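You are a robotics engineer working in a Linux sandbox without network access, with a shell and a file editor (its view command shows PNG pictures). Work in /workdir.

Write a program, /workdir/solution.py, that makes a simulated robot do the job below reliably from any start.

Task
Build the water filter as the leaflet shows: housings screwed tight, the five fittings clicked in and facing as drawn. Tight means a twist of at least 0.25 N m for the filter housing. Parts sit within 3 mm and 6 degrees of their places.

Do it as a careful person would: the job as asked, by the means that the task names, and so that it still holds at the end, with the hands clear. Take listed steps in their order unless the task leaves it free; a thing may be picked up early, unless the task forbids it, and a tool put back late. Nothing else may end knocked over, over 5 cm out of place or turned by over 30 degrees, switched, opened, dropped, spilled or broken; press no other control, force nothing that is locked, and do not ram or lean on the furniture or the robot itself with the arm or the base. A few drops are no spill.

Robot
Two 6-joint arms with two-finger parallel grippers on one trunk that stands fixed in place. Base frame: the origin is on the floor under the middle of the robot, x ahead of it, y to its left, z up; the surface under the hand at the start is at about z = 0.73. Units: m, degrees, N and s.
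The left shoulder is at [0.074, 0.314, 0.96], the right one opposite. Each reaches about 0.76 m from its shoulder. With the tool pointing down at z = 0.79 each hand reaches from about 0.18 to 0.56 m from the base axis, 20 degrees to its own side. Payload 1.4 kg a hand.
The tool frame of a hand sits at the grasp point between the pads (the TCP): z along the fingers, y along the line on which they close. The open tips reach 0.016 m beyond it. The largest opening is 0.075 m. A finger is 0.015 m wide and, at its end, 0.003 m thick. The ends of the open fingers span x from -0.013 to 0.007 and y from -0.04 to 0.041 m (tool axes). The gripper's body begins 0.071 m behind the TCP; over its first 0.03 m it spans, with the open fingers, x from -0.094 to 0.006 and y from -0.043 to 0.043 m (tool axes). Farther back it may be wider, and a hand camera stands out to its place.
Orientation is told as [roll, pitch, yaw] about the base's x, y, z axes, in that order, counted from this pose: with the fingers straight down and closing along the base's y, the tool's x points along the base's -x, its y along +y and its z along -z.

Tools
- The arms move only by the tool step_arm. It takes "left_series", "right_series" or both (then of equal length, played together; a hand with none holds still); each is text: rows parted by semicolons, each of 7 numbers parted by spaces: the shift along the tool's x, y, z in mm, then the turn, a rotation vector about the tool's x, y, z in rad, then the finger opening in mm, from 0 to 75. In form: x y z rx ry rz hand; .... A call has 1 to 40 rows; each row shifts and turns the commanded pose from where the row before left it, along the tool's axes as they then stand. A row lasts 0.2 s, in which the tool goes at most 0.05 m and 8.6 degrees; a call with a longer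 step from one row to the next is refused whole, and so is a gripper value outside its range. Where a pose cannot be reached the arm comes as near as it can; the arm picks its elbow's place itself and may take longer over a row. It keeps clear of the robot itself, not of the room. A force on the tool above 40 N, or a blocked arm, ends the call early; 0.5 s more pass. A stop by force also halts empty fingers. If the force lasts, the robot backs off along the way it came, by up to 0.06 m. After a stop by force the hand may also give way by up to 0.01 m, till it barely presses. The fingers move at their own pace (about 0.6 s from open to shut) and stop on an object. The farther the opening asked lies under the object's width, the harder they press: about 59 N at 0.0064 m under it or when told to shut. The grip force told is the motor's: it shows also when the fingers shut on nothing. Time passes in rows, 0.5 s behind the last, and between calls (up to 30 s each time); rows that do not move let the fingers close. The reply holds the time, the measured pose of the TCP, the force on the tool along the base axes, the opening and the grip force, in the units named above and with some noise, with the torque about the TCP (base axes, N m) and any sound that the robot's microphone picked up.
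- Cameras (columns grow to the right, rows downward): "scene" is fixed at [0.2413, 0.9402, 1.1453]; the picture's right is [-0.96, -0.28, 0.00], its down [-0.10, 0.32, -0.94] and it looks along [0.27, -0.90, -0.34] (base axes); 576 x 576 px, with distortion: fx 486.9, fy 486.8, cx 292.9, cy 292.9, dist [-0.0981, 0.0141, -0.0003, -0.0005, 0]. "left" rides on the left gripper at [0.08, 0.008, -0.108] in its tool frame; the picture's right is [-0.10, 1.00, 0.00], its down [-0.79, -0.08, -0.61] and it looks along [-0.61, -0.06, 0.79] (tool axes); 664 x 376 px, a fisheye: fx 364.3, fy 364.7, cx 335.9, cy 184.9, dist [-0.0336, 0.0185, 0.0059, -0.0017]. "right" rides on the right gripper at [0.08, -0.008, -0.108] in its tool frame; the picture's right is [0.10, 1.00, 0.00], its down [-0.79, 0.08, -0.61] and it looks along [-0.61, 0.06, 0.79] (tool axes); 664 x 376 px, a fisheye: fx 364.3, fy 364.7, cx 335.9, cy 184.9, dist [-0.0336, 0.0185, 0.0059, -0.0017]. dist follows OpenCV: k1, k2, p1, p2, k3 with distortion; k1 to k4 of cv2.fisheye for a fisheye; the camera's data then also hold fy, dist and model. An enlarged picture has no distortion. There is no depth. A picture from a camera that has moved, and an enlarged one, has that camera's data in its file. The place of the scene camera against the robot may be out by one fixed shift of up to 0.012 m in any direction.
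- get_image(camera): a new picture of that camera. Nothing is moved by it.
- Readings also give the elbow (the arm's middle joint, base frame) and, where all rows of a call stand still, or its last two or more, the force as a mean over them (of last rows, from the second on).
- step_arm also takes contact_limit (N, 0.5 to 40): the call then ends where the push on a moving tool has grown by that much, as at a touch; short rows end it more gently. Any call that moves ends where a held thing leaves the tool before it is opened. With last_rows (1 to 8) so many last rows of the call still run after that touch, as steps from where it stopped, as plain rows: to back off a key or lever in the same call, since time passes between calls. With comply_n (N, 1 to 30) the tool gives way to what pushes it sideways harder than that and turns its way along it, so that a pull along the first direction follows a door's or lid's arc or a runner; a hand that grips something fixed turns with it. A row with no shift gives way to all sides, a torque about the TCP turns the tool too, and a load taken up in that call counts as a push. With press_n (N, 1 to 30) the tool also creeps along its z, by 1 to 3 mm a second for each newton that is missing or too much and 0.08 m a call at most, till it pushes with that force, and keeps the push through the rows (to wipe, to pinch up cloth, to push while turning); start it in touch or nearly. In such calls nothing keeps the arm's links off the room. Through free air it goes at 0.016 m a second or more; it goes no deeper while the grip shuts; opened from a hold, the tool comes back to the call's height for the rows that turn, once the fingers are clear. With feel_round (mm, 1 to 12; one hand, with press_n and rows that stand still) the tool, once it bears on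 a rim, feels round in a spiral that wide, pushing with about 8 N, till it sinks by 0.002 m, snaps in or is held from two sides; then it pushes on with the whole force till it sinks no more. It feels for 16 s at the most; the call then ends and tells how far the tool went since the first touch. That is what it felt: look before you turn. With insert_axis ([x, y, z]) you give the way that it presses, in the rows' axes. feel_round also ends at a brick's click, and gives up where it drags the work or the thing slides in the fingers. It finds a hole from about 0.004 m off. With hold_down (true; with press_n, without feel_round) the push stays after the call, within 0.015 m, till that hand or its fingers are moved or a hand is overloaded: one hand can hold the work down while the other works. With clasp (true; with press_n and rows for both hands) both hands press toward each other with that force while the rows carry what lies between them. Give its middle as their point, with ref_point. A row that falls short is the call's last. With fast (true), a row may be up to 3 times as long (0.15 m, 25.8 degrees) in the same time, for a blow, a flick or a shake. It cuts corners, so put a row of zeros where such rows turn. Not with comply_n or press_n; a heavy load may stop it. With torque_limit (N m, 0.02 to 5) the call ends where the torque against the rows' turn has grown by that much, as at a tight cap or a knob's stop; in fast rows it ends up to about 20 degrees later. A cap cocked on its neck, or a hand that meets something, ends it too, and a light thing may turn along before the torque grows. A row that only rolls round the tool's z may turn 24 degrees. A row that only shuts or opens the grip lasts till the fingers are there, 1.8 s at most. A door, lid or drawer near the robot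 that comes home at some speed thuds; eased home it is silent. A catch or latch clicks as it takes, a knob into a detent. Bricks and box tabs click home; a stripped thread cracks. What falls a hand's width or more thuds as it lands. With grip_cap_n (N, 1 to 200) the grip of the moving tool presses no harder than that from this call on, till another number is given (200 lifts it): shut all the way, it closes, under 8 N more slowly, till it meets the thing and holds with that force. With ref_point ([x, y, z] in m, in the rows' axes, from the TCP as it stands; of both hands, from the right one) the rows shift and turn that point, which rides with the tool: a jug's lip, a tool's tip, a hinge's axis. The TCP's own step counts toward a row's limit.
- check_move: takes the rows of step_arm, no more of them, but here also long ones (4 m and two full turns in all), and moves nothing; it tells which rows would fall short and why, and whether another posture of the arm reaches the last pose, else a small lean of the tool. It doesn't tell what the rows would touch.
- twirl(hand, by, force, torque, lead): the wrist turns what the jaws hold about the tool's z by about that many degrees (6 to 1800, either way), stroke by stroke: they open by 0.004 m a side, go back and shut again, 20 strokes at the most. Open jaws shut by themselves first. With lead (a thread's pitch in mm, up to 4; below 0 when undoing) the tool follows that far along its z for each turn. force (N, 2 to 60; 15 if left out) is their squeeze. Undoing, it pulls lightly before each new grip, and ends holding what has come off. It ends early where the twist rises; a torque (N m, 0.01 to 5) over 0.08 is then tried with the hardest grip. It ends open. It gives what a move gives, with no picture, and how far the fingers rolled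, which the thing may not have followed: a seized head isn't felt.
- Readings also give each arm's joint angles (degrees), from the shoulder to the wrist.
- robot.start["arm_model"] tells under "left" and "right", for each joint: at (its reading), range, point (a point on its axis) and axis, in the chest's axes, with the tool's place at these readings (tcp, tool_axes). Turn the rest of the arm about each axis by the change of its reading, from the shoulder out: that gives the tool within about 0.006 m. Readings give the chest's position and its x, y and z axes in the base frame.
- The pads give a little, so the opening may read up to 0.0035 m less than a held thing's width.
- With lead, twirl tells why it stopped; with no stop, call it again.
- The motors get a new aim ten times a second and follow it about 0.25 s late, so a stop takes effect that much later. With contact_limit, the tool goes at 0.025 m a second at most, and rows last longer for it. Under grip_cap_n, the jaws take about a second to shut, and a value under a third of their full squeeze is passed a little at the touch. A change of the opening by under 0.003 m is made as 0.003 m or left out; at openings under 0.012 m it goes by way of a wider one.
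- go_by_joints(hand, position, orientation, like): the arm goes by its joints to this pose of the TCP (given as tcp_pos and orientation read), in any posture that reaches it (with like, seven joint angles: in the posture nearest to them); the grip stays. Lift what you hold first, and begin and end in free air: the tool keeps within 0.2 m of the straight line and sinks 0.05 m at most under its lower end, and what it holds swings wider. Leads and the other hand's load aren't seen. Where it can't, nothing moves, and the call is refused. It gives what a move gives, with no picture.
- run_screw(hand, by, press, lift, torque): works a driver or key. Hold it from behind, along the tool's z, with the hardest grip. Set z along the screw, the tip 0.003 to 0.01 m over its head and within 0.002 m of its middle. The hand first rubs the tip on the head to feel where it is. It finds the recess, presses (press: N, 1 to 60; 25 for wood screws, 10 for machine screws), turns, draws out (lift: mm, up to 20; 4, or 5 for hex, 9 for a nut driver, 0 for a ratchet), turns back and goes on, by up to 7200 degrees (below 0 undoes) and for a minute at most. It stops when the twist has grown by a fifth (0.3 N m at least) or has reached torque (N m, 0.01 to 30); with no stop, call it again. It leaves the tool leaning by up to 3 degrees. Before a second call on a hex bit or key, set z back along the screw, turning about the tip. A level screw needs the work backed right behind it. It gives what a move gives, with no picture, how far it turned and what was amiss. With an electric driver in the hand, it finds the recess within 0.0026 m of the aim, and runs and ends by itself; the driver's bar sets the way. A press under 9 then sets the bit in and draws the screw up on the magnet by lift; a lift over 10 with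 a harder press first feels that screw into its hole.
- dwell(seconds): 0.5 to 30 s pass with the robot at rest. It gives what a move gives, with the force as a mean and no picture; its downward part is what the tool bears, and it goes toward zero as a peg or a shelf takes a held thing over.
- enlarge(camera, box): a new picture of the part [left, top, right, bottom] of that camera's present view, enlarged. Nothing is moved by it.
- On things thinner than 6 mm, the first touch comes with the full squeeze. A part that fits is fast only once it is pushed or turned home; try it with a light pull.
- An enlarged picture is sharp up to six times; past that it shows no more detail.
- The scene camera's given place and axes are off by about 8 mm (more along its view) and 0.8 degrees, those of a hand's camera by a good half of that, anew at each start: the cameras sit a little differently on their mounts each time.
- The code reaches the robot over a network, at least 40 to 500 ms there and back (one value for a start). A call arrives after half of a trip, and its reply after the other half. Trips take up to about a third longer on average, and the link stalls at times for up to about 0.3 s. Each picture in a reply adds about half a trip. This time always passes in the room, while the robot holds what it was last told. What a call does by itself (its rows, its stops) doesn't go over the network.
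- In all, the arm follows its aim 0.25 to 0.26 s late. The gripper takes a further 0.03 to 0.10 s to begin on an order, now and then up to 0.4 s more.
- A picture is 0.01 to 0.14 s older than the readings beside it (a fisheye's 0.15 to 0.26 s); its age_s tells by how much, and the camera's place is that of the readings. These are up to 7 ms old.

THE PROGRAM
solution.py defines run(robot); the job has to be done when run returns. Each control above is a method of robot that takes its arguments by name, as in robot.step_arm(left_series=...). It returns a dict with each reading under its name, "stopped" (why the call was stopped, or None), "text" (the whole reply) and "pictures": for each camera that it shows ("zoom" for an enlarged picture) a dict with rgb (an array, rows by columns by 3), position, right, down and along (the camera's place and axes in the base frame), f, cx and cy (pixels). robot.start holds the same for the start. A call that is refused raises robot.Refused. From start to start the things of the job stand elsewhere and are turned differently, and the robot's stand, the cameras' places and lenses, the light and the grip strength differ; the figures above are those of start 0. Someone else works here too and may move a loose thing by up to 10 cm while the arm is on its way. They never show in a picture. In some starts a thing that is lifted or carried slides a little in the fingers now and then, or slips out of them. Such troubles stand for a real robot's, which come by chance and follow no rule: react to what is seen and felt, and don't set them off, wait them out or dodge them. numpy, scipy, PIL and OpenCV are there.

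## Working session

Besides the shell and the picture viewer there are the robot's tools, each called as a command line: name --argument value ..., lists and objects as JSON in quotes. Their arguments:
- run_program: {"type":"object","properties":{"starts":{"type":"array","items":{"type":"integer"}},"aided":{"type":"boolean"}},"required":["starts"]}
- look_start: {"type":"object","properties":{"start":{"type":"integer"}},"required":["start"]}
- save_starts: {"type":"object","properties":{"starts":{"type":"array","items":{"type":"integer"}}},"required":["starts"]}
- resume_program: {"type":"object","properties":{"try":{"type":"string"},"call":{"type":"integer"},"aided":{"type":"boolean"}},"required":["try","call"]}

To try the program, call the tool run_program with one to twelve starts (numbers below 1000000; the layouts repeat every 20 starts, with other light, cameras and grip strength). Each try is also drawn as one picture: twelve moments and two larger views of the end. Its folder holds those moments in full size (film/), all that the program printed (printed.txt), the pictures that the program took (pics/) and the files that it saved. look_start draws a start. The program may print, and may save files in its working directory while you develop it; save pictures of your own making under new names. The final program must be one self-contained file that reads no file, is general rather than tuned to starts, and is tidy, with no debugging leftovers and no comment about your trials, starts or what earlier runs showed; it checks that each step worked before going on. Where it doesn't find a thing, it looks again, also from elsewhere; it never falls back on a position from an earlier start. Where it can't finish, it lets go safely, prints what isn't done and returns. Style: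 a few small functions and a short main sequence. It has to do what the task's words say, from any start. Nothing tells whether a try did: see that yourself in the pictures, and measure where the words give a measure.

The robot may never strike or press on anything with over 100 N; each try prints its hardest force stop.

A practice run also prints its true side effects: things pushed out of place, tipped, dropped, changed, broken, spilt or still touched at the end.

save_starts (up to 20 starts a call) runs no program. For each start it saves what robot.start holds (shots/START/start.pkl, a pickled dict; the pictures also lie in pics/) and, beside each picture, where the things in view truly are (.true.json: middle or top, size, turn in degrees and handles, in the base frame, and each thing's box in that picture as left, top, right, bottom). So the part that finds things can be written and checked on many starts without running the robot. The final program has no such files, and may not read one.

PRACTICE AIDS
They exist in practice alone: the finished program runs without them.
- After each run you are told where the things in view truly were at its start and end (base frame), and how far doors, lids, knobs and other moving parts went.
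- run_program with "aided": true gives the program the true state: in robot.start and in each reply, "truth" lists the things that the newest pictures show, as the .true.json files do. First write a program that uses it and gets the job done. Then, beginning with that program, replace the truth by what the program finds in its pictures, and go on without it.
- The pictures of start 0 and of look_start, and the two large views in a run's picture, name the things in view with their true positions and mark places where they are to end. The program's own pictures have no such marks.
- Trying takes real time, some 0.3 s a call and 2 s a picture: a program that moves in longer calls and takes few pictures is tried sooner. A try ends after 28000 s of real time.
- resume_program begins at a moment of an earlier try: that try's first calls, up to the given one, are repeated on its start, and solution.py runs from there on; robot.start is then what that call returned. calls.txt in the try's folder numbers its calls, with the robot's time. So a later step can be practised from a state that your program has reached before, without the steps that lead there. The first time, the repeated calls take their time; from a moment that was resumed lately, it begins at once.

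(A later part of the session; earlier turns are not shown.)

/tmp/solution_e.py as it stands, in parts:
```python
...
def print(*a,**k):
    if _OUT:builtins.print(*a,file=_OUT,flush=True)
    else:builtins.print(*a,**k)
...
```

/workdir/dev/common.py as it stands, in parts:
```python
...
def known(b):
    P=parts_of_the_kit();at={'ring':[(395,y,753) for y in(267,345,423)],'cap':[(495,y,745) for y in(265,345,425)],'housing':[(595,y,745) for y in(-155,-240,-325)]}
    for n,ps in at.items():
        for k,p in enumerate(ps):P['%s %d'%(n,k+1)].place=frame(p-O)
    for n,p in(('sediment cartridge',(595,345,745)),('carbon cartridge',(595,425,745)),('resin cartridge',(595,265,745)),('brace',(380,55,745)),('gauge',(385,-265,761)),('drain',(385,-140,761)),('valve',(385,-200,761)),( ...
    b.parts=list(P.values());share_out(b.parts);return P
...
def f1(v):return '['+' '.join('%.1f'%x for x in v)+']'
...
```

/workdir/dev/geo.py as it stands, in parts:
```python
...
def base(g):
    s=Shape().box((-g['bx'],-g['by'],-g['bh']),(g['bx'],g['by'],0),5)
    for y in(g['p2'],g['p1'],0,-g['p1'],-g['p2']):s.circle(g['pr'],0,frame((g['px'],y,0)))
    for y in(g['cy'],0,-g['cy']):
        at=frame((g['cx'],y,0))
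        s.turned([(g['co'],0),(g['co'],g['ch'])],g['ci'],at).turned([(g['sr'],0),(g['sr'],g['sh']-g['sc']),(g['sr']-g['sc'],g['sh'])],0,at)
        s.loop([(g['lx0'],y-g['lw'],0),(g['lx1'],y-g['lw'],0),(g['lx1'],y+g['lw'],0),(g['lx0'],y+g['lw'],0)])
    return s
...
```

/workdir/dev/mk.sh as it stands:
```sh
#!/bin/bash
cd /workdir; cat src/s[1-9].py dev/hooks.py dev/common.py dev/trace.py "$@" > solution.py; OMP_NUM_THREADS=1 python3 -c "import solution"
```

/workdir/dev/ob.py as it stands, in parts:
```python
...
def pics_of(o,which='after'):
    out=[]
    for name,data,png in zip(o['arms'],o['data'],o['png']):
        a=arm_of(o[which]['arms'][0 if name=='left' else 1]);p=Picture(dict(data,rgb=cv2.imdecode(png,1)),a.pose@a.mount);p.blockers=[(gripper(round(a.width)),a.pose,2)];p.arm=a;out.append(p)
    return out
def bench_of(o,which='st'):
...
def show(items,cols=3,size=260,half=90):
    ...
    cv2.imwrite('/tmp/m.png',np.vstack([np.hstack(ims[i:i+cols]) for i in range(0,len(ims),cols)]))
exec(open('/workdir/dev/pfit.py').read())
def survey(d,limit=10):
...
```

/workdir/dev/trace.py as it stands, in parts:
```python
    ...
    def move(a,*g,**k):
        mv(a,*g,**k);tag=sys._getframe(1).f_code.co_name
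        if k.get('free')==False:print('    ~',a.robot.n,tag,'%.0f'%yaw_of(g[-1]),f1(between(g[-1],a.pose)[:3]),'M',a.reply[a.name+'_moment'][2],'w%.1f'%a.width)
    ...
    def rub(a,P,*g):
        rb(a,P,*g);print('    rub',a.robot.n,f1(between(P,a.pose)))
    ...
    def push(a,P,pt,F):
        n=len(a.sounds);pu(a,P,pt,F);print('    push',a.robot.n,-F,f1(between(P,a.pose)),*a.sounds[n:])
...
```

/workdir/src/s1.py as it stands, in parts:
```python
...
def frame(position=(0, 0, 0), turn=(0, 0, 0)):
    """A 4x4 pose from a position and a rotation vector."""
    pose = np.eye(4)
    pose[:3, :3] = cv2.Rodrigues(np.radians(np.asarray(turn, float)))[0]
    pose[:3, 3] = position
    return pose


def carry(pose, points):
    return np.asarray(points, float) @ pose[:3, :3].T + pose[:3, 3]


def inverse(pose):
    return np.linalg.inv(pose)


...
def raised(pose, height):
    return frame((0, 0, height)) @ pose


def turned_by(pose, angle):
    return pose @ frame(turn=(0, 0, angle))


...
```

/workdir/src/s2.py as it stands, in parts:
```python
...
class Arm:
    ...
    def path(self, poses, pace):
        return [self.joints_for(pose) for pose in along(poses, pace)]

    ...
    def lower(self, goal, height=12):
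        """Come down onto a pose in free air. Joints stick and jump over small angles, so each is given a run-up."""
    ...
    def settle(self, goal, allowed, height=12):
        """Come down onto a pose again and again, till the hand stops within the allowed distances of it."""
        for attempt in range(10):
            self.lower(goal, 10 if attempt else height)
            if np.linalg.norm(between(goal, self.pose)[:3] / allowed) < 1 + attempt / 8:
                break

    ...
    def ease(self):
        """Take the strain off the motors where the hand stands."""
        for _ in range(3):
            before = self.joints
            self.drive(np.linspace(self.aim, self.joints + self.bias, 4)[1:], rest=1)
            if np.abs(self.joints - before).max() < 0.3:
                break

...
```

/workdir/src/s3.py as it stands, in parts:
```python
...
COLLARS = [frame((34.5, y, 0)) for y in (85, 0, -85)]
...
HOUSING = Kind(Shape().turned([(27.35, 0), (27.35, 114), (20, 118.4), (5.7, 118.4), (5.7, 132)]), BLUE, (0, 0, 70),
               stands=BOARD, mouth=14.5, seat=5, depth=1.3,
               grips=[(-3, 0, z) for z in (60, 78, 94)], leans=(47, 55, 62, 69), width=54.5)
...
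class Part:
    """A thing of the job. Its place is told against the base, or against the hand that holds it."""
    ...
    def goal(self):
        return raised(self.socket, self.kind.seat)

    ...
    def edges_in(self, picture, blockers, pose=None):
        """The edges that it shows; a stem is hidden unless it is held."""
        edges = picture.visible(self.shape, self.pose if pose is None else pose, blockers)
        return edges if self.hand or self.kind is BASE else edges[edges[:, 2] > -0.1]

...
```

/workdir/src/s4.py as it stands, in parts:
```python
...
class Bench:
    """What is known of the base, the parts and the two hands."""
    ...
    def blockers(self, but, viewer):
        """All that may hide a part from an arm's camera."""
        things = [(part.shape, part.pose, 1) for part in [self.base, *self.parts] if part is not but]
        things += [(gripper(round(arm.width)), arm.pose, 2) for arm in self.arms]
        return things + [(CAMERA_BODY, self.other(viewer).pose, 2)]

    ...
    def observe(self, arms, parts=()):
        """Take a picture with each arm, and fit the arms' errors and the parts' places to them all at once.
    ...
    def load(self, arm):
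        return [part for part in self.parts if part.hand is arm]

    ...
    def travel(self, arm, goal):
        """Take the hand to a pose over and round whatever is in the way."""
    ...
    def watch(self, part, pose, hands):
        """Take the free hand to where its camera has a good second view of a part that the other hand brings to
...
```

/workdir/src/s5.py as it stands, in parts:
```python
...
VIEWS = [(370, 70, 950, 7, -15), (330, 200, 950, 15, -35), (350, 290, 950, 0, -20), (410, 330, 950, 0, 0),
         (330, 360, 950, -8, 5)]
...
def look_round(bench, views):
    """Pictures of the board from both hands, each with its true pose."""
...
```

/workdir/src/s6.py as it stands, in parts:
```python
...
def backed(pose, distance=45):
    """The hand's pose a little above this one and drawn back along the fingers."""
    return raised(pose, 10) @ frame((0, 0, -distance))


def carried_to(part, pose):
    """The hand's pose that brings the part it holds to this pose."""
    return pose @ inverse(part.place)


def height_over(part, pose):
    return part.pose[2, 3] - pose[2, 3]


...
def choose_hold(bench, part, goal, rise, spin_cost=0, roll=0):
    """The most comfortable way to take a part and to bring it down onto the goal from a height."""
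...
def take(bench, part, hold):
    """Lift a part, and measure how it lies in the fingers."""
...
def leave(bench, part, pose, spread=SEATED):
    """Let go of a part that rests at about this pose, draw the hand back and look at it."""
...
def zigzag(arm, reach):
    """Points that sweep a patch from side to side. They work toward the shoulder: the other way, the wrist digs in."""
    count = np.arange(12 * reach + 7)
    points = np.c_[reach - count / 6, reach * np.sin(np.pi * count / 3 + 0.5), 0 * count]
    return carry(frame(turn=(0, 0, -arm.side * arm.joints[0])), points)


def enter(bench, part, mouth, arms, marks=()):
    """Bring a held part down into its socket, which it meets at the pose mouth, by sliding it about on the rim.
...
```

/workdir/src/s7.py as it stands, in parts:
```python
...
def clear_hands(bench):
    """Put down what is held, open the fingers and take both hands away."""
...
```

```bash
cd /workdir; sed -n '292,420p' runs/050_start35/out.txt | grep -v look_round | cut -c1-170
```

```text
STEP start_fitting_drain call 739 t1652 cpu166
HOLD drain left z 19 lean 45 head -60 spin 0 mark -8.8
 742 seize b1.00 [0.6 0.4 -0.6] drain 0.59 d[-2.1 0.4 -0.4] at[-149.6 -194.5 -13.6 -0.1 0.1 -0.0] T-148,-195,-12/-90.0/0 w41.8
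Trying again: the drain is not in the fingers.
  found drain 0.87 [401.5 -144.8 -0.0]
HOLD drain left z 19 lean 40 head -30 spin 0 mark -9.1
 778 seize b0.99 [1.3 0.8 -0.2] drain 0.87 d[0.4 -0.3 -0.1] at[-130.6 -200.1 -14.2 -0.2 0.1 -0.0] T-146,-196,-12/-105.0/0 w42.1
 787 take b0.96 [0.4 0.2 -0.4] drain 0.75 d[-1.6 -0.4 0.5] at[-130.8 -198.4 25.1 -0.9 -0.5 0.0] T-148,-193,27/-104.0/0 w20.8
  eye [-122.9 -155.3 69.3]
 791 bring b0.97 [-2.3 -1.7 0.2] [0.2 -0.1 -0.7] drain 0.72 d[1.3 0.6 -1.3] at[-47.4 1.4 37.0 0.8 0.4 -0.0] T-52,1,39/-104.0/1 w20.8
 794 enter b0.97 [-0.4 0.1 -0.8] [0.1 0.1 -0.0] drain 0.65 d[-0.4 -0.3 0.1] at[-43.6 1.7 20.6 -0.8 0.1 0.2] T-50,1,23/-103.0/1 w20.8
    rub 797 [-1.6 2.1 1.4 0.3 -0.1 0.1]
    push 799 -4 [1.5 -1.4 5.6 -0.3 -0.5 -0.0]
 804 enter b0.98 [-0.1 1.3 -0.2] [-0.0 0.0 -0.0] drain 0.75 d[-0.1 0.1 0.1] at[-45.6 1.3 20.2 0.4 0.3 0.2] T-52,1,22/-104.0/2 w20.8
    rub 806 [-0.2 0.3 -0.1 0.4 -0.1 -0.1]
    push 808 -4 [0.4 -0.5 2.3 -0.1 -0.0 -0.0]
    push 811 -4 [0.3 -0.8 1.6 0.2 -0.2 -0.1]
STEP fit_fitting_drain call 812 t1810 cpu182
    push 814 -10 [-0.0 -0.7 -0.5 0.2 -0.1 -0.2]
    push 816 -24 [0.3 -0.8 -0.6 0.2 -0.1 -0.1]
    push 818 -28 [0.6 0.1 -0.6 0.2 -0.1 0.0]
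  # 819  {'heard': 'snap'}
    push 820 -32 [-0.4 -0.7 -1.9 -0.1 0.3 0.3] snap
 824 leave b0.91 [0.5 1.6 0.2] drain 0.79 d[-0.0 -0.1 -0.0] at[-45.5 -0.1 -0.0 -0.3 -0.2 0.0] T-52,-1,2/-105.0/0 w35.7
STEP start_fitting_valve call 825 t1837 cpu182
HOLD valve right z 24 lean 35 head -0 spin 0 mark -9.6
 828 seize b0.96 [-0.4 0.6 -0.5] valve 0.43 d[0.4 0.3 0.1] at[-147.0 -254.8 -13.4 -0.1 0.1 0.2]  w57.0
Trying again: the valve is not in the fingers.
  found valve 0.90 [404.0 -203.6 1.4]
HOLD valve right z 24 lean 35 head -0 spin 0 mark -14.7
 862 seize b0.94 [-0.6 0.6 -0.9] valve 0.96 d[-0.1 -0.3 0.6] at[-128.6 -258.9 -14.0 -0.0 0.3 2.2]  w56.7
 868 take b0.96 [0.1 -0.5 -0.4] valve 0.76 d[-2.2 0.1 -0.9] at[-126.3 -258.7 28.1 0.2 -2.7 2.1]  w37.4
  eye [-110.7 154.7 76.8]
 872 bring b0.93 [1.2 0.7 0.2] [-0.9 0.5 -1.0] valve 0.83 d[0.5 0.1 -0.5] at[-47.3 -59.8 36.0 0.2 -0.2 0.1]  w37.4
 875 enter b0.94 [-0.9 -0.5 -0.9] [-0.0 -0.0 0.1] valve 0.79 d[0.2 0.1 -0.4] at[-46.7 -60.7 21.9 -0.2 -0.1 -0.2]  w37.4
    rub 878 [-3.9 0.9 1.9 -0.0 0.5 0.3]
    push 880 -4 [2.2 -0.1 5.8 0.3 -0.4 -0.1]
 885 enter b0.90 [-0.8 0.1 -0.8] [0.1 -0.1 0.0] valve 0.79 d[0.1 0.1 -0.2] at[-45.0 -59.7 22.6 -0.2 -0.2 -0.2]  w37.4
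    rub 888 [-1.3 1.2 -0.4 0.2 0.4 -0.2]
    push 890 -4 [1.2 -1.8 -0.5 -0.2 -0.1 -0.2]
    push 893 -4 [-1.5 0.9 0.8 0.0 0.2 0.0]
STEP fit_fitting_valve call 894 t1978 cpu197
    push 896 -10 [-0.6 -0.1 0.7 -0.1 0.1 -0.0]
    push 898 -24 [-0.6 -0.2 0.5 -0.4 -0.3 -0.2]
  # 899  {'heard': 'snap'}
    push 900 -28 [-1.3 -0.1 -1.6 -0.2 0.1 -0.3] snap
 904 leave b0.90 [1.3 -0.8 0.3] valve 0.85 d[-0.1 0.0 -0.1] at[-45.6 -60.0 -0.1 -0.0 -0.2 1.2]  w51.3
STEP start_fitting_gauge call 905 t1998 cpu197
HOLD gauge left z 24 lean 50 head -60 spin 0 mark -9.9
 908 seize b0.00 [0.0 0.0 0.0] gauge 0.41 d[0.0 0.0 0.0] at[-147.0 -320.6 -13.9 0.2 0.1 0.0] T-148,-320,-9/-90.0/0 w56.7
Trying again: the gauge is not in the fingers.
  found gauge 0.82 [407.6 -268.3 0.0]
HOLD gauge right z 24 lean 40 head 70 spin 0 mark -11.3
 952 seize b0.88 [-2.1 0.1 -1.8] gauge 0.56 d[-0.9 1.9 0.1] at[-125.8 -321.3 -14.6 0.0 0.3 0.0] T-146,-319,-9/-89.0/0 w57.3
 958 take b0.80 [-0.2 -0.5 -0.6] gauge 0.75 d[0.6 -0.4 -4.0] at[-123.9 -326.3 27.2 -2.2 -0.7 0.0] T-146,-320,31/-89.0/2 w36.7
  eye [-195.0 158.4 59.4]
 962 bring b0.95 [1.6 -0.4 0.0] [-0.4 -0.1 -0.1] gauge 0.78 d[-1.0 0.2 1.3] at[-44.6 59.8 35.8 -0.2 -0.1 0.1] T-48,60,41/-89.0/0 w36.7
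 965 enter b0.93 [1.5 -1.3 -0.3] [0.0 -0.0 0.1] gauge 0.74 d[-0.1 0.2 0.1] at[-44.9 57.4 20.2 -0.7 0.1 0.0] T-48,57,26/-89.0/0 w36.7
    rub 969 [-3.8 -0.6 1.1 -0.2 0.8 -0.1]
    push 971 -4 [-0.6 0.4 5.4 0.0 -0.1 0.0]
 976 enter b0.93 [1.0 -0.3 -0.1] [0.4 0.1 1.5] gauge 0.77 d[0.3 0.0 -0.3] at[-46.5 57.9 20.6 -0.2 0.3 0.2] T-48,57,26/-89.0/0 w36.7
    rub 980 [-0.5 0.7 -1.8 -0.2 0.4 -0.0]
    push 982 -4 [0.0 0.0 -1.3 -0.2 -0.0 -0.0]
    push 985 -4 [-0.5 0.5 -1.0 -0.2 0.1 0.0]
STEP fit_fitting_gauge call 986 t2178 cpu215
    push 988 -10 [-1.2 1.0 -0.8 -0.1 0.1 0.0]
  # 989  {'heard': 'snap'}
    push 990 -24 [-1.2 0.8 -2.2 -0.3 0.2 0.0] snap
 994 leave b0.96 [0.0 -0.5 0.0] gauge 0.74 d[-0.1 -0.3 0.3] at[-45.6 59.7 0.3 0.4 -0.0 -0.0] T-48,59,5/-89.0/0 w50.8
STEP start_fitting_elbow call 995 t2194 cpu215
HOLD elbow right z 22 lean 42 head 77 spin -7 mark -45.7
 998 seize b0.88 [-1.7 0.4 -1.4] elbow 0.46 d[7.4 8.5 0.1] at[-139.9 -378.1 -14.1 -0.2 -0.0 1.5] T-148,-375,-5/-90.0/0 w39.8
 1013 take b0.69 [-0.6 -0.5 -0.8] elbow 0.74 d[2.6 -0.1 -5.3] at[-134.0 -385.0 26.6 0.2 1.1 1.8] T-160,-371,33/-88.0/7 w18.7
  eye [-193.4 219.0 63.2]
 1017 bring b0.92 [2.1 -1.5 -0.5] [-1.1 0.3 0.1] elbow 0.69 d[0.5 -0.1 -1.2] at[-48.4 117.3 27.6 -4.6 0.2 -6.9] T-46,127,35/-100.0/6 w18.7
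 1020 enter b0.92 [0.6 0.1 0.1] [-0.2 -0.0 0.1] elbow 0.70 d[-0.5 0.1 -0.5] at[-45.8 114.5 15.6 -3.8 0.2 -7.0] T-44,124,23/-101.0/3 w18.7
    rub 1027 [0.4 -0.2 3.2 0.4 -0.1 -0.0]
    push 1029 -4 [0.1 -0.4 5.3 -0.1 -0.1 0.0]
 1034 enter b0.88 [1.3 2.8 -1.1] [0.8 -0.3 0.9] elbow 0.77 d[1.9 0.0 -1.9] at[-46.1 120.0 17.6 -0.2 -1.0 -7.0] T-42,128,26/-101.0/1 w18.7
    rub 1038 [0.9 3.1 2.7 0.8 -0.1 0.1]
    push 1040 -4 [-0.2 -0.9 4.7 -0.1 -0.1 0.0]
    rub 1041 [0.5 2.6 2.5 1.0 -0.2 0.1]
    push 1044 -4 [1.4 0.1 7.3 -0.0 -0.2 0.0]
    rub 1045 [-2.7 1.6 -4.5 0.8 -0.2 0.3]
    push 1047 -4 [0.4 -0.5 1.0 -0.2 -0.2 0.1]
    push 1050 -4 [-1.6 2.0 2.4 0.2 -0.2 0.3]
 1054 leave b0.97 [0.9 -3.4 0.4] elbow 0.70 d[-0.1 0.0 -1.9] at[-45.6 122.0 0.6 -0.0 -0.2 -10.5] T-42,131,10/-101.0/0 w33.8
STEP fit_fitting_elbow call 1055 t2329 cpu223
HOLD elbow left z 24 lean 35 head -0 spin 0 mark -0.9
 1058 seize b0.90 [1.1 -0.6 -0.2] elbow 0.80 d[0.2 -0.0 0.9] at[-45.4 122.0 1.5 -0.2 -0.8 -7.1] T-42,131,10/-101.0/0 w58.9
    ~ 1062 turn_square 0 [-0.3 -0.4 -0.2] M -0.06 w37.9
    push 1064 -10 [-0.4 -0.4 -0.6 0.0 -0.1 -0.0]
  # 1065  {'heard': 'snap'}
    push 1066 -24 [-0.3 -0.6 -2.2 0.0 -0.1 -0.1] snap
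 1070 leave b0.92 [0.1 0.4 0.2] elbow 0.75 d[-0.0 0.1 0.3] at[-45.5 122.1 0.3 0.3 -0.4 2.3] T-44,131,9/-94.0/0 w52.9
STEP start_fitting_tap call 1071 t2362 cpu224
HOLD tap right z 42 lean 55 head -20 spin 0 mark -12.6
 1074 seize b0.99 [-0.3 0.7 -0.9] tap 0.35 d[0.2 -0.1 -0.2] at[-52.0 -230.1 -13.3 1.8 -0.3 -0.4]  w30.7
Trying again: the tap is not where it was.
```

```bash
cd /workdir; awk '/STEP start_fitting_valve/{c=1} c==1' runs/050_start40/out.txt | grep -v look_round | cut -c1-170 | head -75;  awk '/STEP start_fitting_valve/{c=1} /STEP fit_fitting_valve/{c=0} c==1' runs/050_start39/out.txt | cut -c1-170
```

```text
STEP start_fitting_valve call 774 t1748 cpu171
HOLD valve right z 24 lean 35 head -0 spin 0 mark -7.3
 777 seize b0.99 [-0.3 1.2 -0.1] valve 0.94 d[2.0 -1.0 0.6] at[-145.3 -255.8 -13.8 -0.1 0.1 0.4]  w56.6
 786 take b0.98 [0.2 0.0 -0.2] valve 0.76 d[-1.8 0.1 1.0] at[-138.7 -253.8 27.6 0.4 -3.9 0.3]  w37.2
  eye [-105.2 149.7 72.7]
 790 bring b0.89 [0.8 -0.7 -0.0] [-1.4 -0.5 -0.6] valve 0.77 d[0.5 -0.0 -0.7] at[-51.0 -61.5 42.0 -0.4 -0.6 0.1]  w37.2
 793 enter b0.89 [-1.0 0.4 -0.4] [-0.0 -0.0 0.1] valve 0.79 d[0.2 0.1 -0.4] at[-47.2 -59.9 26.2 -0.2 -0.4 -0.2]  w37.2
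    rub 798 [-5.6 -0.8 2.1 0.1 0.9 0.3]
    push 800 -4 [0.1 1.5 5.0 0.0 -0.4 0.1]
 805 enter b0.90 [1.2 -2.3 -0.2] [-0.1 -0.0 0.1] valve 0.78 d[-0.3 0.0 0.3] at[-44.4 -59.7 22.1 0.1 -0.4 -0.3]  w37.2
    rub 807 [-3.3 2.4 1.9 0.1 0.8 0.2]
    push 809 -4 [-0.7 0.1 4.9 -0.1 0.0 0.1]
    rub 810 [-2.0 -1.0 1.5 -0.2 0.1 0.2]
    push 812 -4 [-0.4 -0.1 5.0 -0.3 -0.2 -0.1]
    rub 813 [-2.6 -1.1 1.4 0.1 -0.2 -0.3]
    push 815 -4 [-0.3 -0.2 5.1 -0.3 -0.1 -0.0]
 820 enter b0.84 [0.1 -0.1 -0.0] [-0.0 -0.0 0.1] valve 0.82 d[-0.0 0.1 0.0] at[-46.6 -60.0 22.0 -0.2 -0.0 -0.2]  w37.2
    rub 825 [-0.8 3.3 1.9 0.3 0.1 0.0]
    push 827 -4 [0.1 -0.9 4.9 -0.2 0.0 -0.1]
    rub 828 [-0.7 1.3 1.2 0.3 -0.1 -0.1]
    push 830 -4 [-0.2 0.3 5.2 -0.1 -0.1 0.1]
    rub 831 [-0.9 1.7 1.5 0.6 -0.4 0.2]
    push 833 -4 [-0.2 -1.0 5.0 -0.3 -0.1 -0.1]
 838 enter b0.76 [0.3 -0.6 -0.4] [0.0 -0.0 0.0] valve 0.78 d[-0.1 -0.1 0.3] at[-46.3 -61.1 19.7 -0.5 0.3 -0.4]  w37.2
    rub 842 [-0.6 -0.7 1.3 -0.2 0.8 -0.1]
    push 844 -4 [-0.9 0.9 5.5 -0.2 -0.2 0.2]
    rub 845 [-2.2 0.6 1.0 -0.2 0.3 0.2]
    push 847 -4 [-0.3 -0.3 5.3 -0.2 -0.1 0.1]
    rub 848 [-2.1 0.1 1.3 0.2 0.1 -0.0]
    push 850 -4 [-0.3 -1.3 5.1 -0.4 0.0 0.0]
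    rub 851 [-2.8 -0.5 1.0 0.3 -0.1 -0.2]
    push 853 -4 [-0.2 -0.5 5.3 -0.2 -0.1 0.0]
 858 enter b0.90 [-0.9 0.7 -0.3] [-0.3 -0.3 1.1] valve 0.76 d[0.2 -0.0 -0.4] at[-47.5 -61.0 20.7 -0.3 0.4 -0.2]  w37.2
    rub 860 [-1.7 0.5 1.2 -0.2 0.3 0.2]
    push 862 -4 [1.6 1.4 6.0 0.1 -0.5 0.0]
    rub 863 [-2.6 1.8 1.2 0.3 0.1 0.1]
    push 865 -4 [0.2 1.4 5.3 0.0 -0.3 0.2]
    rub 866 [-1.1 0.6 1.0 0.5 -0.3 -0.2]
    push 868 -4 [0.4 0.5 5.4 -0.1 -0.3 0.0]
 873 enter b0.90 [1.3 -2.1 -0.1] [0.1 -0.0 0.1] valve 0.75 d[0.0 0.1 -0.1] at[-43.8 -59.6 22.4 0.1 -0.2 -0.3]  w37.2
    rub 877 [0.3 -0.4 1.5 -0.2 0.4 -0.3]
    push 879 -4 [-0.7 0.3 5.1 -0.3 -0.2 0.1]
    rub 880 [-0.3 0.5 1.5 0.0 0.2 -0.1]
    push 882 -4 [0.1 -0.3 5.0 -0.2 -0.2 0.0]
    rub 883 [-0.5 1.2 1.3 0.4 -0.4 -0.1]
    push 885 -4 [0.8 -1.6 5.1 -0.2 -0.2 -0.1]
    rub 886 [-1.1 0.9 1.7 0.8 -0.5 -0.2]
    push 888 -4 [0.6 -1.7 4.8 -0.2 0.0 -0.2]
 893 enter b0.90 [-0.9 1.5 0.1] [0.1 -0.1 0.1] valve 0.85 d[-0.1 0.0 0.1] at[-46.7 -59.6 21.2 -0.1 -0.1 -0.1]  w37.2
    rub 895 [-0.7 5.9 2.3 0.6 0.7 0.3]
    push 897 -4 [1.2 0.1 5.5 0.0 -0.4 -0.0]
    rub 898 [-0.4 5.2 2.1 0.8 0.3 0.2]
    push 900 -4 [0.8 0.6 5.4 0.0 -0.2 0.1]
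    rub 901 [-1.6 3.3 2.0 0.7 0.3 -0.2]
    push 903 -4 [-0.5 1.0 5.5 -0.1 -0.2 -0.0]
    rub 904 [-1.2 0.9 1.5 0.6 -0.1 -0.1]
    push 906 -4 [0.3 -0.7 5.2 -0.3 -0.1 -0.1]
    rub 907 [-1.9 1.3 1.7 0.8 -0.3 -0.2]
    push 909 -4 [-0.1 -0.2 5.3 -0.2 -0.2 -0.0]
    rub 910 [-2.4 1.0 1.3 0.8 -0.5 -0.0]
    push 912 -4 [0.2 -0.9 5.6 -0.2 -0.2 -0.0]
 917 enter b0.90 [-0.6 -0.1 -0.6] [-0.0 0.0 0.0] valve 0.84 d[-0.1 0.0 0.2] at[-46.1 -60.3 21.9 0.0 0.3 -0.3]  w37.2
    rub 920 [-0.8 0.6 1.1 -0.0 0.4 -0.1]
    push 922 -4 [-0.7 -0.1 5.0 -0.3 -0.1 0.1]
    rub 923 [-1.6 1.0 1.4 0.1 0.2 -0.2]
    push 925 -4 [0.3 -0.9 4.8 -0.3 -0.1 -0.0]
    rub 926 [-2.4 0.7 1.0 0.2 -0.1 0.0]
    push 928 -4 [-0.4 -0.2 5.4 -0.3 -0.1 0.1]
    rub 929 [-2.5 0.4 0.9 0.3 -0.2 0.2]
    push 931 -4 [-0.6 0.2 5.2 -0.3 -0.1 0.1]
 936 enter b0.90 [-0.8 1.2 0.3] [-0.0 0.0 0.0] valve 0.74 d[0.2 -0.0 -0.2] at[-46.7 -59.5 20.1 -0.2 -0.0 0.2]  w37.2
    rub 938 [-0.8 6.4 2.2 0.4 0.6 0.2]
    push 940 -4 [-0.9 0.7 5.4 -0.1 -0.2 0.0]
    rub 941 [-1.0 3.3 1.5 0.1 0.2 0.1]
    push 943 -4 [-0.5 -0.8 5.0 -0.3 0.1 -0.1]
STEP start_fitting_valve call 780 t1858 cpu178
HOLD valve right z 24 lean 35 head -0 spin 0 mark -6.9
 783 seize b0.95 [0.3 0.3 0.1] valve 0.97 d[0.5 -1.1 0.1] at[-146.8 -255.8 -14.1 -0.1 0.3 0.0]  w56.7
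 790 take b0.95 [0.4 0.2 0.1] valve 0.77 d[-2.1 0.7 0.4] at[-144.6 -255.5 30.4 1.8 -2.6 -0.8]  w37.4
  eye [-104.4 150.0 77.5]
 794 bring b0.90 [0.2 0.8 0.4] [0.2 1.0 -0.5] valve 0.81 d[0.5 0.1 -1.2] at[-49.1 -60.4 32.3 0.3 -1.5 -0.2]  w37.4
 797 enter b0.92 [-0.2 -0.4 -0.5] [0.0 -0.1 0.1] valve 0.83 d[-0.1 -0.0 -0.1] at[-46.2 -60.2 19.9 -0.2 -0.3 -0.2]  w37.4
    rub 801 [-3.7 -0.6 2.1 0.0 0.7 0.1]
    push 803 -4 [0.1 -1.2 4.8 -0.1 -0.1 -0.0]
 808 enter b0.88 [-0.9 0.6 -0.7] [0.0 -0.1 0.1] valve 0.79 d[-0.1 0.0 0.3] at[-44.4 -59.6 22.3 0.2 -0.1 -0.5]  w37.4
    rub 810 [-2.0 0.5 0.9 -0.1 0.4 -0.1]
    push 812 -4 [0.2 -1.1 5.6 -0.1 -0.2 -0.1]
    rub 813 [-1.8 -0.6 1.0 0.0 0.1 -0.1]
    push 815 -4 [0.5 -0.7 5.1 -0.1 -0.2 0.0]
    rub 816 [-2.1 -0.4 1.0 0.3 -0.2 0.1]
    push 818 -4 [0.2 -0.2 4.9 -0.2 -0.2 0.0]
 823 enter b0.78 [-0.3 1.0 -0.5] [0.0 -0.0 0.0] valve 0.79 d[-0.2 0.0 0.1] at[-47.0 -62.0 19.5 -0.5 0.1 0.1]  w37.4
    rub 826 [-1.3 0.1 1.0 -0.2 0.4 -0.0]
    push 828 -4 [1.1 -1.8 5.3 -0.1 -0.1 -0.2]
    rub 829 [-1.5 0.2 1.1 0.1 -0.0 0.0]
    push 831 -4 [1.5 0.1 5.6 0.2 -0.5 0.0]
    rub 832 [-1.7 0.3 1.1 0.6 -0.2 -0.0]
    push 834 -4 [0.6 -1.5 4.8 -0.2 -0.1 -0.1]
 839 enter b0.90 [-0.2 -0.5 -0.0] [0.0 -0.9 0.9] valve 0.84 d[0.2 -0.1 -0.4] at[-46.0 -60.0 22.5 0.0 0.1 -0.0]  w37.4
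    rub 842 [-0.6 3.6 2.1 0.5 0.3 0.1]
    push 844 -4 [0.4 -1.0 5.0 -0.3 -0.2 -0.1]
    rub 845 [-0.4 2.8 1.8 0.7 -0.2 0.1]
    push 847 -4 [0.3 -0.9 5.1 -0.1 -0.1 -0.1]
    rub 848 [-1.4 2.7 2.0 1.0 -0.3 -0.2]
    push 850 -4 [1.0 -1.3 5.1 -0.1 -0.2 -0.1]
    rub 851 [-1.4 -0.8 0.8 0.6 -0.5 -0.3]
    push 853 -4 [0.7 0.5 2.8 0.2 -0.5 -0.1]
 858 enter b0.91 [-0.2 -1.1 -0.9] [0.1 -0.1 0.1] valve 0.83 d[-0.7 0.0 0.8] at[-45.4 -60.7 21.5 -0.1 -0.5 0.2]  w37.3
    rub 861 [-1.2 -0.3 0.7 -0.1 0.4 -0.2]
    push 863 -4 [-0.3 -0.5 4.9 -0.2 -0.1 0.0]
    rub 864 [-1.5 -0.6 0.7 0.1 0.0 -0.2]
    push 866 -4 [-0.3 -0.5 5.1 -0.2 -0.1 0.1]
    rub 867 [-2.1 -0.3 0.7 0.2 -0.4 -0.1]
    push 869 -4 [-0.3 -0.6 5.1 -0.2 -0.1 0.0]
 874 enter b0.91 [0.3 0.2 0.1] [0.4 -0.1 0.7] valve 0.81 d[0.6 -0.2 -1.0] at[-46.8 -59.1 22.0 0.0 -0.4 0.0]  w37.3
    rub 877 [0.2 4.2 2.7 0.5 0.1 0.0]
    push 879 -4 [-0.4 -0.2 4.7 -0.3 -0.2 0.0]
    rub 880 [1.1 -0.1 -1.9 0.3 -0.2 -0.3]
    push 882 -4 [-0.2 -0.4 -0.2 -0.3 -0.0 -0.2]
    push 885 -4 [0.5 0.0 2.6 0.0 -0.3 -0.5]
```

```bash
cd /workdir; export OMP_NUM_THREADS=1; cat > /tmp/t3.py <<'E'
import sys;sys.path.insert(0,'/workdir/dev')
from ob import *
items=[]
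for d,idx in(('050_start40',(1,2,6)),('050_start39',(1,4)),('050_start41',(0,))):
  obs=[o for o in pickle.load(open('runs/%s/obs.pkl'%d,'rb')) if o['tag']=='enter' and o['parts'][0]=='valve']
  for k in idx:
    o=obs[k];b,P,arms=bench_of(o,'after');p=P['valve']
    for pic,a in zip(pics_of(o),arms):
        items.append((pic,[(p.edges_in(pic,b.blockers(p,a)),p.pose),(b.base.edges_in(pic,b.blockers(b.base,a)),b.base.pose)],carry(p.goal,(0,0,14)),d[-2:]+' %d '%k+a.name))
show(items,4,390,48)
E
python3 /tmp/t3.py
```

```text
(no output)
```

View /tmp/m.png

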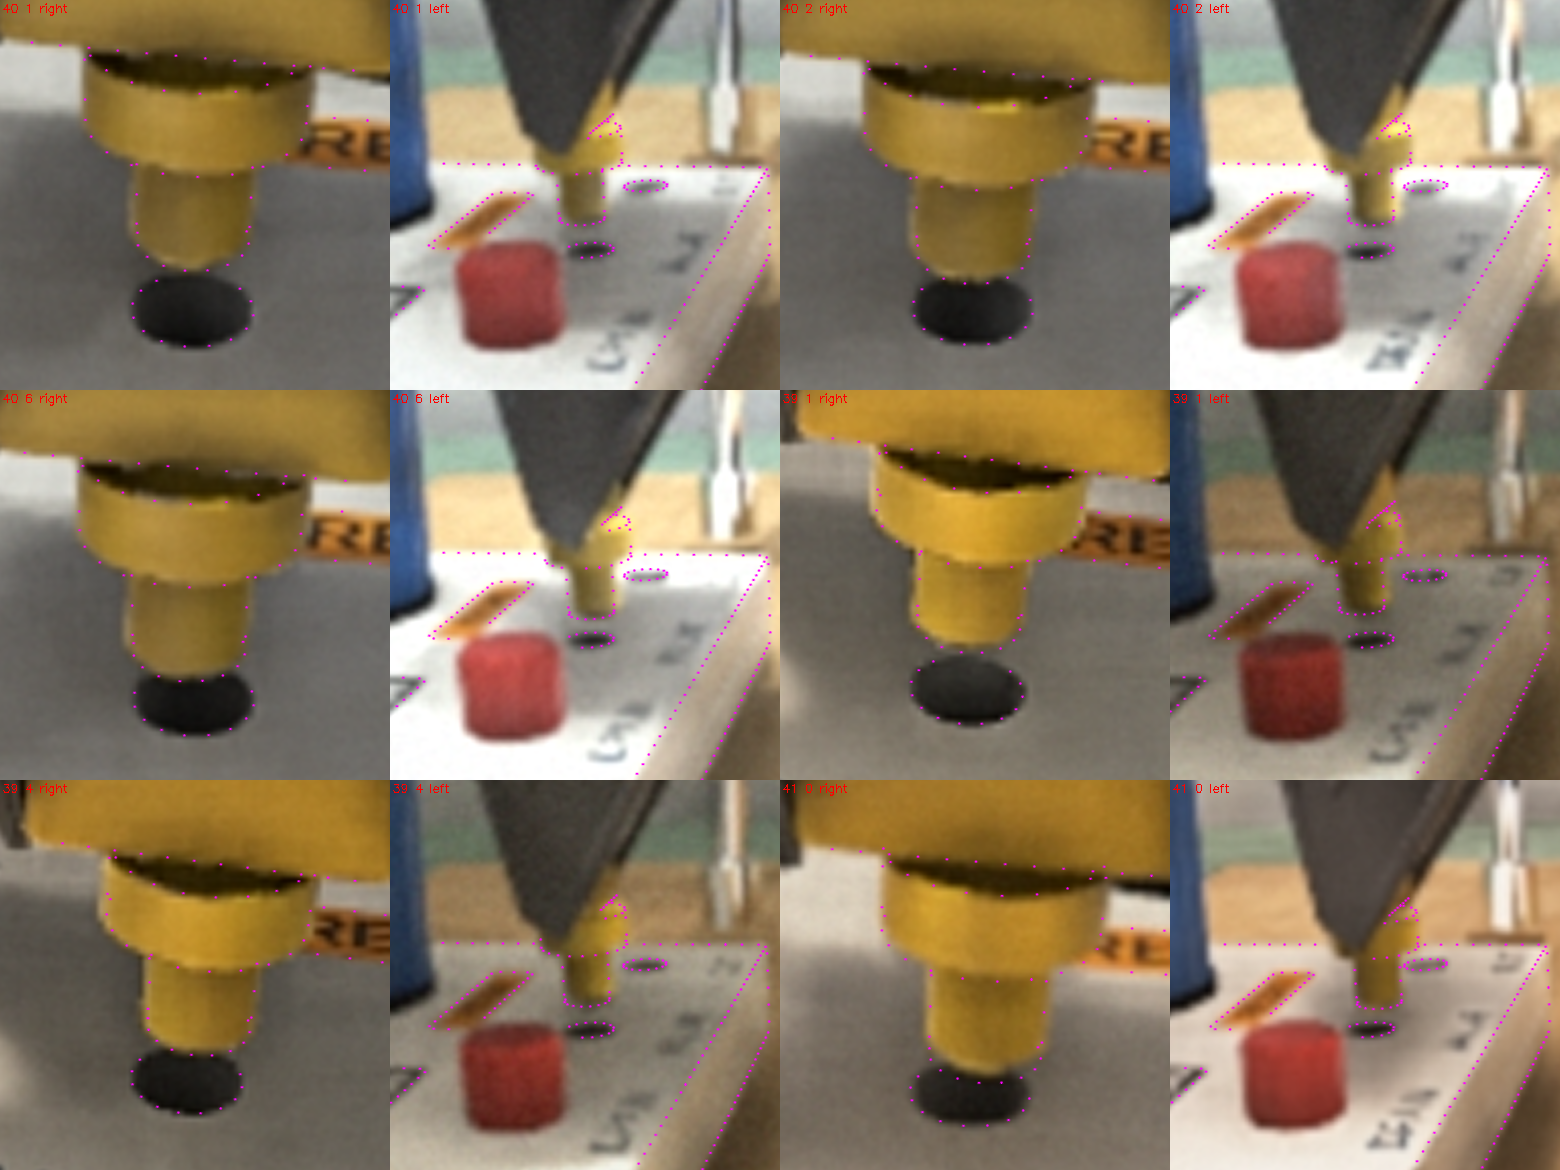

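```bash
cd /workdir; export OMP_NUM_THREADS=1; cat > dev/e27.py <<'E'
def trial(robot):
    b=Bench(robot);P=known(b);parts=b.parts;b.parts=[];look_round(b,VIEWS[:3]);b.parts=parts;rng=np.random.default_rng(int(robot.start['left_tcp_pos'][0]*1e4))
    for k in range(3):b.parts.append(Part('housing ph%d'%k,HOUSING,COLLARS[k],raised(COLLARS[k],5)))
    for n,reps in(('valve',24),('drain',12),('gauge',12),('elbow',12),('tap',12)):
      try:
        p=P[n];hold=choose_hold(b,p,p.goal,35,spin_cost=15);take(b,p,hold);a=hold.arm;goal=turned_by(p.goal,hold.spin);m=mouth=raised(goal,14)
        hands=[carried_to(p,raised(mouth,z)) for z in(8,11,22)]+[carried_to(p,goal)];b.travel(a,hands[2]);arms=[a]+b.watch(p,raised(mouth,8),hands+[backed(hands[-1])]);b.observe(arms,[p])
        H=frame(turn=(0,0,-a.side*a.joints[0]))
        def tip():return f1(carry(inverse(H),carry(p.pose,(0,0,-14))-carry(m,(0,0,-14))))
        for k in range(reps):
            v=k%4
            a.lower(carried_to(p,raised(mouth,8)),10)
            if v==0:b.observe(arms,[p])
            off=zigzag(a,(2.5,1.5,2.5,1.5)[v]);out=[];ok=0
            if v==3:a.lower(frame(off[0])@carried_to(p,raised(m,-1)),10)
            else:a.settle(frame(off[0])@carried_to(p,raised(m,2.5)),(1.3,1.3,2),8)
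            out.append(tip())
            if v in(1,2):a.move(frame(off[0])@carried_to(p,raised(m,-1)),pace=2,free=False);out.append(tip())
            for f in range(0,len(off)-1,12):
                a.rub(carried_to(p,raised(m,-1.5)),m[:3,3],off[f:f+13],2.5);out.append('r'+tip());a.push(raised(a.pose,-5),m[:3,3],4)
                if height_over(p,m)<-4:ok=1+f//12;break
            print('ZZ',n,v,ok,*out);a.ease();a.move(raised(a.pose,18 if ok else 10),pace=4)
        enter(b,p,mouth,arms);p.home=raised(goal,2.5);a.push(carried_to(p,p.home),goal[:3,3],4);leave(b,p,p.home)
      except Trouble as t:print('GAVE UP',t);clear_hands(b)
    clear_hands(b)
E
dev/mk.sh dev/e27.py
```

```text
(no output)
```

run_program --starts '[39,40,35,38]' --aided true

```text
start 39: the program ran to its end; ended at 2390 s after 1096 calls; force stops 0; side effects: none; picture: runs/051_start39/film.png
truly, at the start (base frame, m): sealing ring middle [0.395, 0.267, 0.755], turned -90.0 degrees; sediment cartridge middle [0.595, 0.345, 0.796], turned -90.0 degrees; centring cap middle [0.495, 0.265, 0.752], turned -90.0 degrees; sealing ring middle [0.395, 0.345, 0.755], turned -90.0 degrees; carbon cartridge middle [0.595, 0.425, 0.796], turned -90.0 degrees; centring cap middle [0.495, 0.345, 0.752], turned -90.0 degrees; sealing ring middle [0.395, 0.423, 0.755], turned -90.0 degrees; resin cartridge middle [0.595, 0.265, 0.796], turned -90.0 degrees; centring cap middle [0.495, 0.425, 0.752], turned -90.0 degrees; top brace middle [0.38, 0.055, 0.751], turned -90.0 degrees; filter housing middle [0.595, -0.155, 0.811], turned -90.0 degrees; filter housing middle [0.595, -0.24, 0.811], turned -90.0 degrees; filter housing middle [0.595, -0.325, 0.811], turned -90.0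 degrees; inlet elbow middle [0.385, -0.32, 0.77], turned -90.0 degrees; pressure gauge middle [0.385, -0.265, 0.766], turned -90.0 degrees; drain stopper middle [0.385, -0.14, 0.763], turned -90.0 degrees
truly, at the end (base frame, m): sealing ring middle [0.395, 0.267, 0.755], turned -90.0 degrees; sediment cartridge middle [0.595, 0.345, 0.796], turned -90.0 degrees; centring cap middle [0.495, 0.265, 0.752], turned -90.0 degrees; sealing ring middle [0.395, 0.345, 0.755], turned -90.0 degrees; carbon cartridge middle [0.595, 0.425, 0.796], turned -90.0 degrees; centring cap middle [0.495, 0.345, 0.752], turned -90.0 degrees; sealing ring middle [0.395, 0.423, 0.755], turned -90.0 degrees; resin cartridge middle [0.595, 0.265, 0.796], turned -90.0 degrees; centring cap middle [0.495, 0.425, 0.752], turned -90.0 degrees; top brace middle [0.38, 0.055, 0.751], turned -90.0 degrees; filter housing middle [0.595, -0.155, 0.811], turned -90.0 degrees; filter housing middle [0.595, -0.24, 0.811], turned -90.0 degrees; filter housing middle [0.595, -0.325, 0.811], turned -90.0 degrees; inlet elbow middle [0.49, 0.186, 0.785], turned -109.0 degrees; pressure gauge middle [0.487, 0.115, 0.781], turned -91.0 degrees; drain stopper middle [0.487, 0.055, 0.778], turned -91.0 degrees

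start 40: the program ran to its end; ended at 1968 s after 924 calls; force stops 0; side effects: none; picture: runs/051_start40/film.png
truly, at the start (base frame, m): sealing ring middle [0.395, 0.267, 0.755], turned -90.0 degrees; sediment cartridge middle [0.595, 0.345, 0.796], turned -90.0 degrees; centring cap middle [0.495, 0.265, 0.752], turned -90.0 degrees; sealing ring middle [0.395, 0.345, 0.755], turned -90.0 degrees; carbon cartridge middle [0.595, 0.425, 0.796], turned -90.0 degrees; centring cap middle [0.495, 0.345, 0.752], turned -90.0 degrees; sealing ring middle [0.395, 0.423, 0.755], turned -90.0 degrees; resin cartridge middle [0.595, 0.265, 0.796], turned -90.0 degrees; centring cap middle [0.495, 0.425, 0.752], turned -90.0 degrees; top brace middle [0.38, 0.055, 0.751], turned -90.0 degrees; filter housing middle [0.595, -0.155, 0.811], turned -90.0 degrees; filter housing middle [0.595, -0.24, 0.811], turned -90.0 degrees; filter housing middle [0.595, -0.325, 0.811], turned -90.0 degrees; inlet elbow middle [0.385, -0.32, 0.77], turned -90.0 degrees; pressure gauge middle [0.385, -0.265, 0.766], turned -90.0 degrees; drain stopper middle [0.385, -0.14, 0.763], turned -90.0 degrees
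truly, at the end (base frame, m): sealing ring middle [0.395, 0.267, 0.755], turned -90.0 degrees; sediment cartridge middle [0.595, 0.345, 0.796], turned -90.0 degrees; centring cap middle [0.495, 0.265, 0.752], turned -90.0 degrees; sealing ring middle [0.395, 0.345, 0.755], turned -90.0 degrees; carbon cartridge middle [0.595, 0.425, 0.796], turned -90.0 degrees; centring cap middle [0.495, 0.345, 0.752], turned -90.0 degrees; sealing ring middle [0.395, 0.423, 0.755], turned -90.0 degrees; resin cartridge middle [0.595, 0.265, 0.796], turned -90.0 degrees; centring cap middle [0.495, 0.425, 0.752], turned -90.0 degrees; top brace middle [0.38, 0.055, 0.751], turned -90.0 degrees; filter housing middle [0.595, -0.155, 0.811], turned -90.0 degrees; filter housing middle [0.595, -0.24, 0.811], turned -90.0 degrees; filter housing middle [0.595, -0.325, 0.811], turned -90.0 degrees; inlet elbow middle [0.488, 0.187, 0.785], turned -98.0 degrees; pressure gauge middle [0.487, 0.116, 0.781], turned -92.0 degrees; drain stopper middle [0.487, 0.055, 0.778], turned -89.0 degrees

start 35: the program ran to its end; ended at 2180 s after 1031 calls; force stops 0; side effects: none; picture: runs/051_start35/film.png
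truly, at the start (base frame, m): sealing ring middle [0.395, 0.267, 0.755], turned -90.0 degrees; sediment cartridge middle [0.595, 0.345, 0.796], turned -90.0 degrees; centring cap middle [0.495, 0.265, 0.752], turned -90.0 degrees; sealing ring middle [0.395, 0.345, 0.755], turned -90.0 degrees; carbon cartridge middle [0.595, 0.425, 0.796], turned -90.0 degrees; centring cap middle [0.495, 0.345, 0.752], turned -90.0 degrees; sealing ring middle [0.395, 0.423, 0.755], turned -90.0 degrees; resin cartridge middle [0.595, 0.265, 0.796], turned -90.0 degrees; centring cap middle [0.495, 0.425, 0.752], turned -90.0 degrees; top brace middle [0.38, 0.055, 0.751], turned -90.0 degrees; filter housing middle [0.595, -0.155, 0.811], turned -90.0 degrees; filter housing middle [0.595, -0.24, 0.811], turned -90.0 degrees; filter housing middle [0.595, -0.325, 0.811], turned -90.0 degrees; inlet elbow middle [0.385, -0.32, 0.77], turned -90.0 degrees; pressure gauge middle [0.385, -0.265, 0.766], turned -90.0 degrees; drain stopper middle [0.385, -0.14, 0.763], turned -90.0 degrees
truly, at the end (base frame, m): sealing ring middle [0.395, 0.267, 0.755], turned -90.0 degrees; sediment cartridge middle [0.595, 0.345, 0.796], turned -90.0 degrees; centring cap middle [0.495, 0.265, 0.752], turned -90.0 degrees; sealing ring middle [0.395, 0.345, 0.755], turned -90.0 degrees; carbon cartridge middle [0.595, 0.425, 0.796], turned -90.0 degrees; centring cap middle [0.495, 0.345, 0.752], turned -90.0 degrees; sealing ring middle [0.395, 0.423, 0.755], turned -90.0 degrees; resin cartridge middle [0.595, 0.265, 0.796], turned -90.0 degrees; centring cap middle [0.495, 0.425, 0.752], turned -90.0 degrees; top brace middle [0.38, 0.055, 0.751], turned -90.0 degrees; filter housing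 middle [0.595, -0.155, 0.811], turned -90.0 degrees; filter housing middle [0.595, -0.24, 0.811], turned -90.0 degrees; filter housing middle [0.595, -0.325, 0.811], turned -90.0 degrees; inlet elbow middle [0.487, 0.186, 0.785], turned -96.0 degrees; pressure gauge middle [0.487, 0.115, 0.781], turned -94.0 degrees; drain stopper middle [0.487, 0.055, 0.778], turned -91.0 degrees

start 38: the program ran to its end; ended at 2067 s after 829 calls; force stops 0; side effects: none; picture: runs/051_start38/film.png
truly, at the start (base frame, m): sealing ring middle [0.395, 0.267, 0.755], turned -90.0 degrees; sediment cartridge middle [0.595, 0.345, 0.796], turned -90.0 degrees; centring cap middle [0.495, 0.265, 0.752], turned -90.0 degrees; sealing ring middle [0.395, 0.345, 0.755], turned -90.0 degrees; carbon cartridge middle [0.595, 0.425, 0.796], turned -90.0 degrees; centring cap middle [0.495, 0.345, 0.752], turned -90.0 degrees; sealing ring middle [0.395, 0.423, 0.755], turned -90.0 degrees; resin cartridge middle [0.595, 0.265, 0.796], turned -90.0 degrees; centring cap middle [0.495, 0.425, 0.752], turned -90.0 degrees; top brace middle [0.38, 0.055, 0.751], turned -90.0 degrees; filter housing middle [0.595, -0.155, 0.811], turned -90.0 degrees; filter housing middle [0.595, -0.24, 0.811], turned -90.0 degrees; filter housing middle [0.595, -0.325, 0.811], turned -90.0 degrees; inlet elbow middle [0.385, -0.32, 0.77], turned -90.0 degrees; pressure gauge middle [0.385, -0.265, 0.766], turned -90.0 degrees; drain stopper middle [0.385, -0.14, 0.763], turned -90.0 degrees
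truly, at the end (base frame, m): sealing ring middle [0.395, 0.267, 0.755], turned -90.0 degrees; sediment cartridge middle [0.595, 0.345, 0.796], turned -90.0 degrees; centring cap middle [0.495, 0.265, 0.752], turned -90.0 degrees; sealing ring middle [0.395, 0.345, 0.755], turned -90.0 degrees; carbon cartridge middle [0.595, 0.425, 0.796], turned -90.0 degrees; centring cap middle [0.495, 0.345, 0.752], turned -90.0 degrees; sealing ring middle [0.395, 0.423, 0.755], turned -90.0 degrees; resin cartridge middle [0.595, 0.265, 0.796], turned -90.0 degrees; centring cap middle [0.495, 0.425, 0.752], turned -90.0 degrees; top brace middle [0.38, 0.055, 0.751], turned -90.0 degrees; filter housing middle [0.594, -0.155, 0.811], turned -90.0 degrees; filter housing middle [0.594, -0.24, 0.811], turned -90.0 degrees; filter housing middle [0.594, -0.325, 0.811], turned -90.0 degrees; inlet elbow middle [0.488, 0.186, 0.785], turned -98.0 degrees; pressure gauge middle [0.487, 0.115, 0.781], turned -93.0 degrees; drain stopper middle [0.486, 0.055, 0.778], turned -92.0 degrees
```

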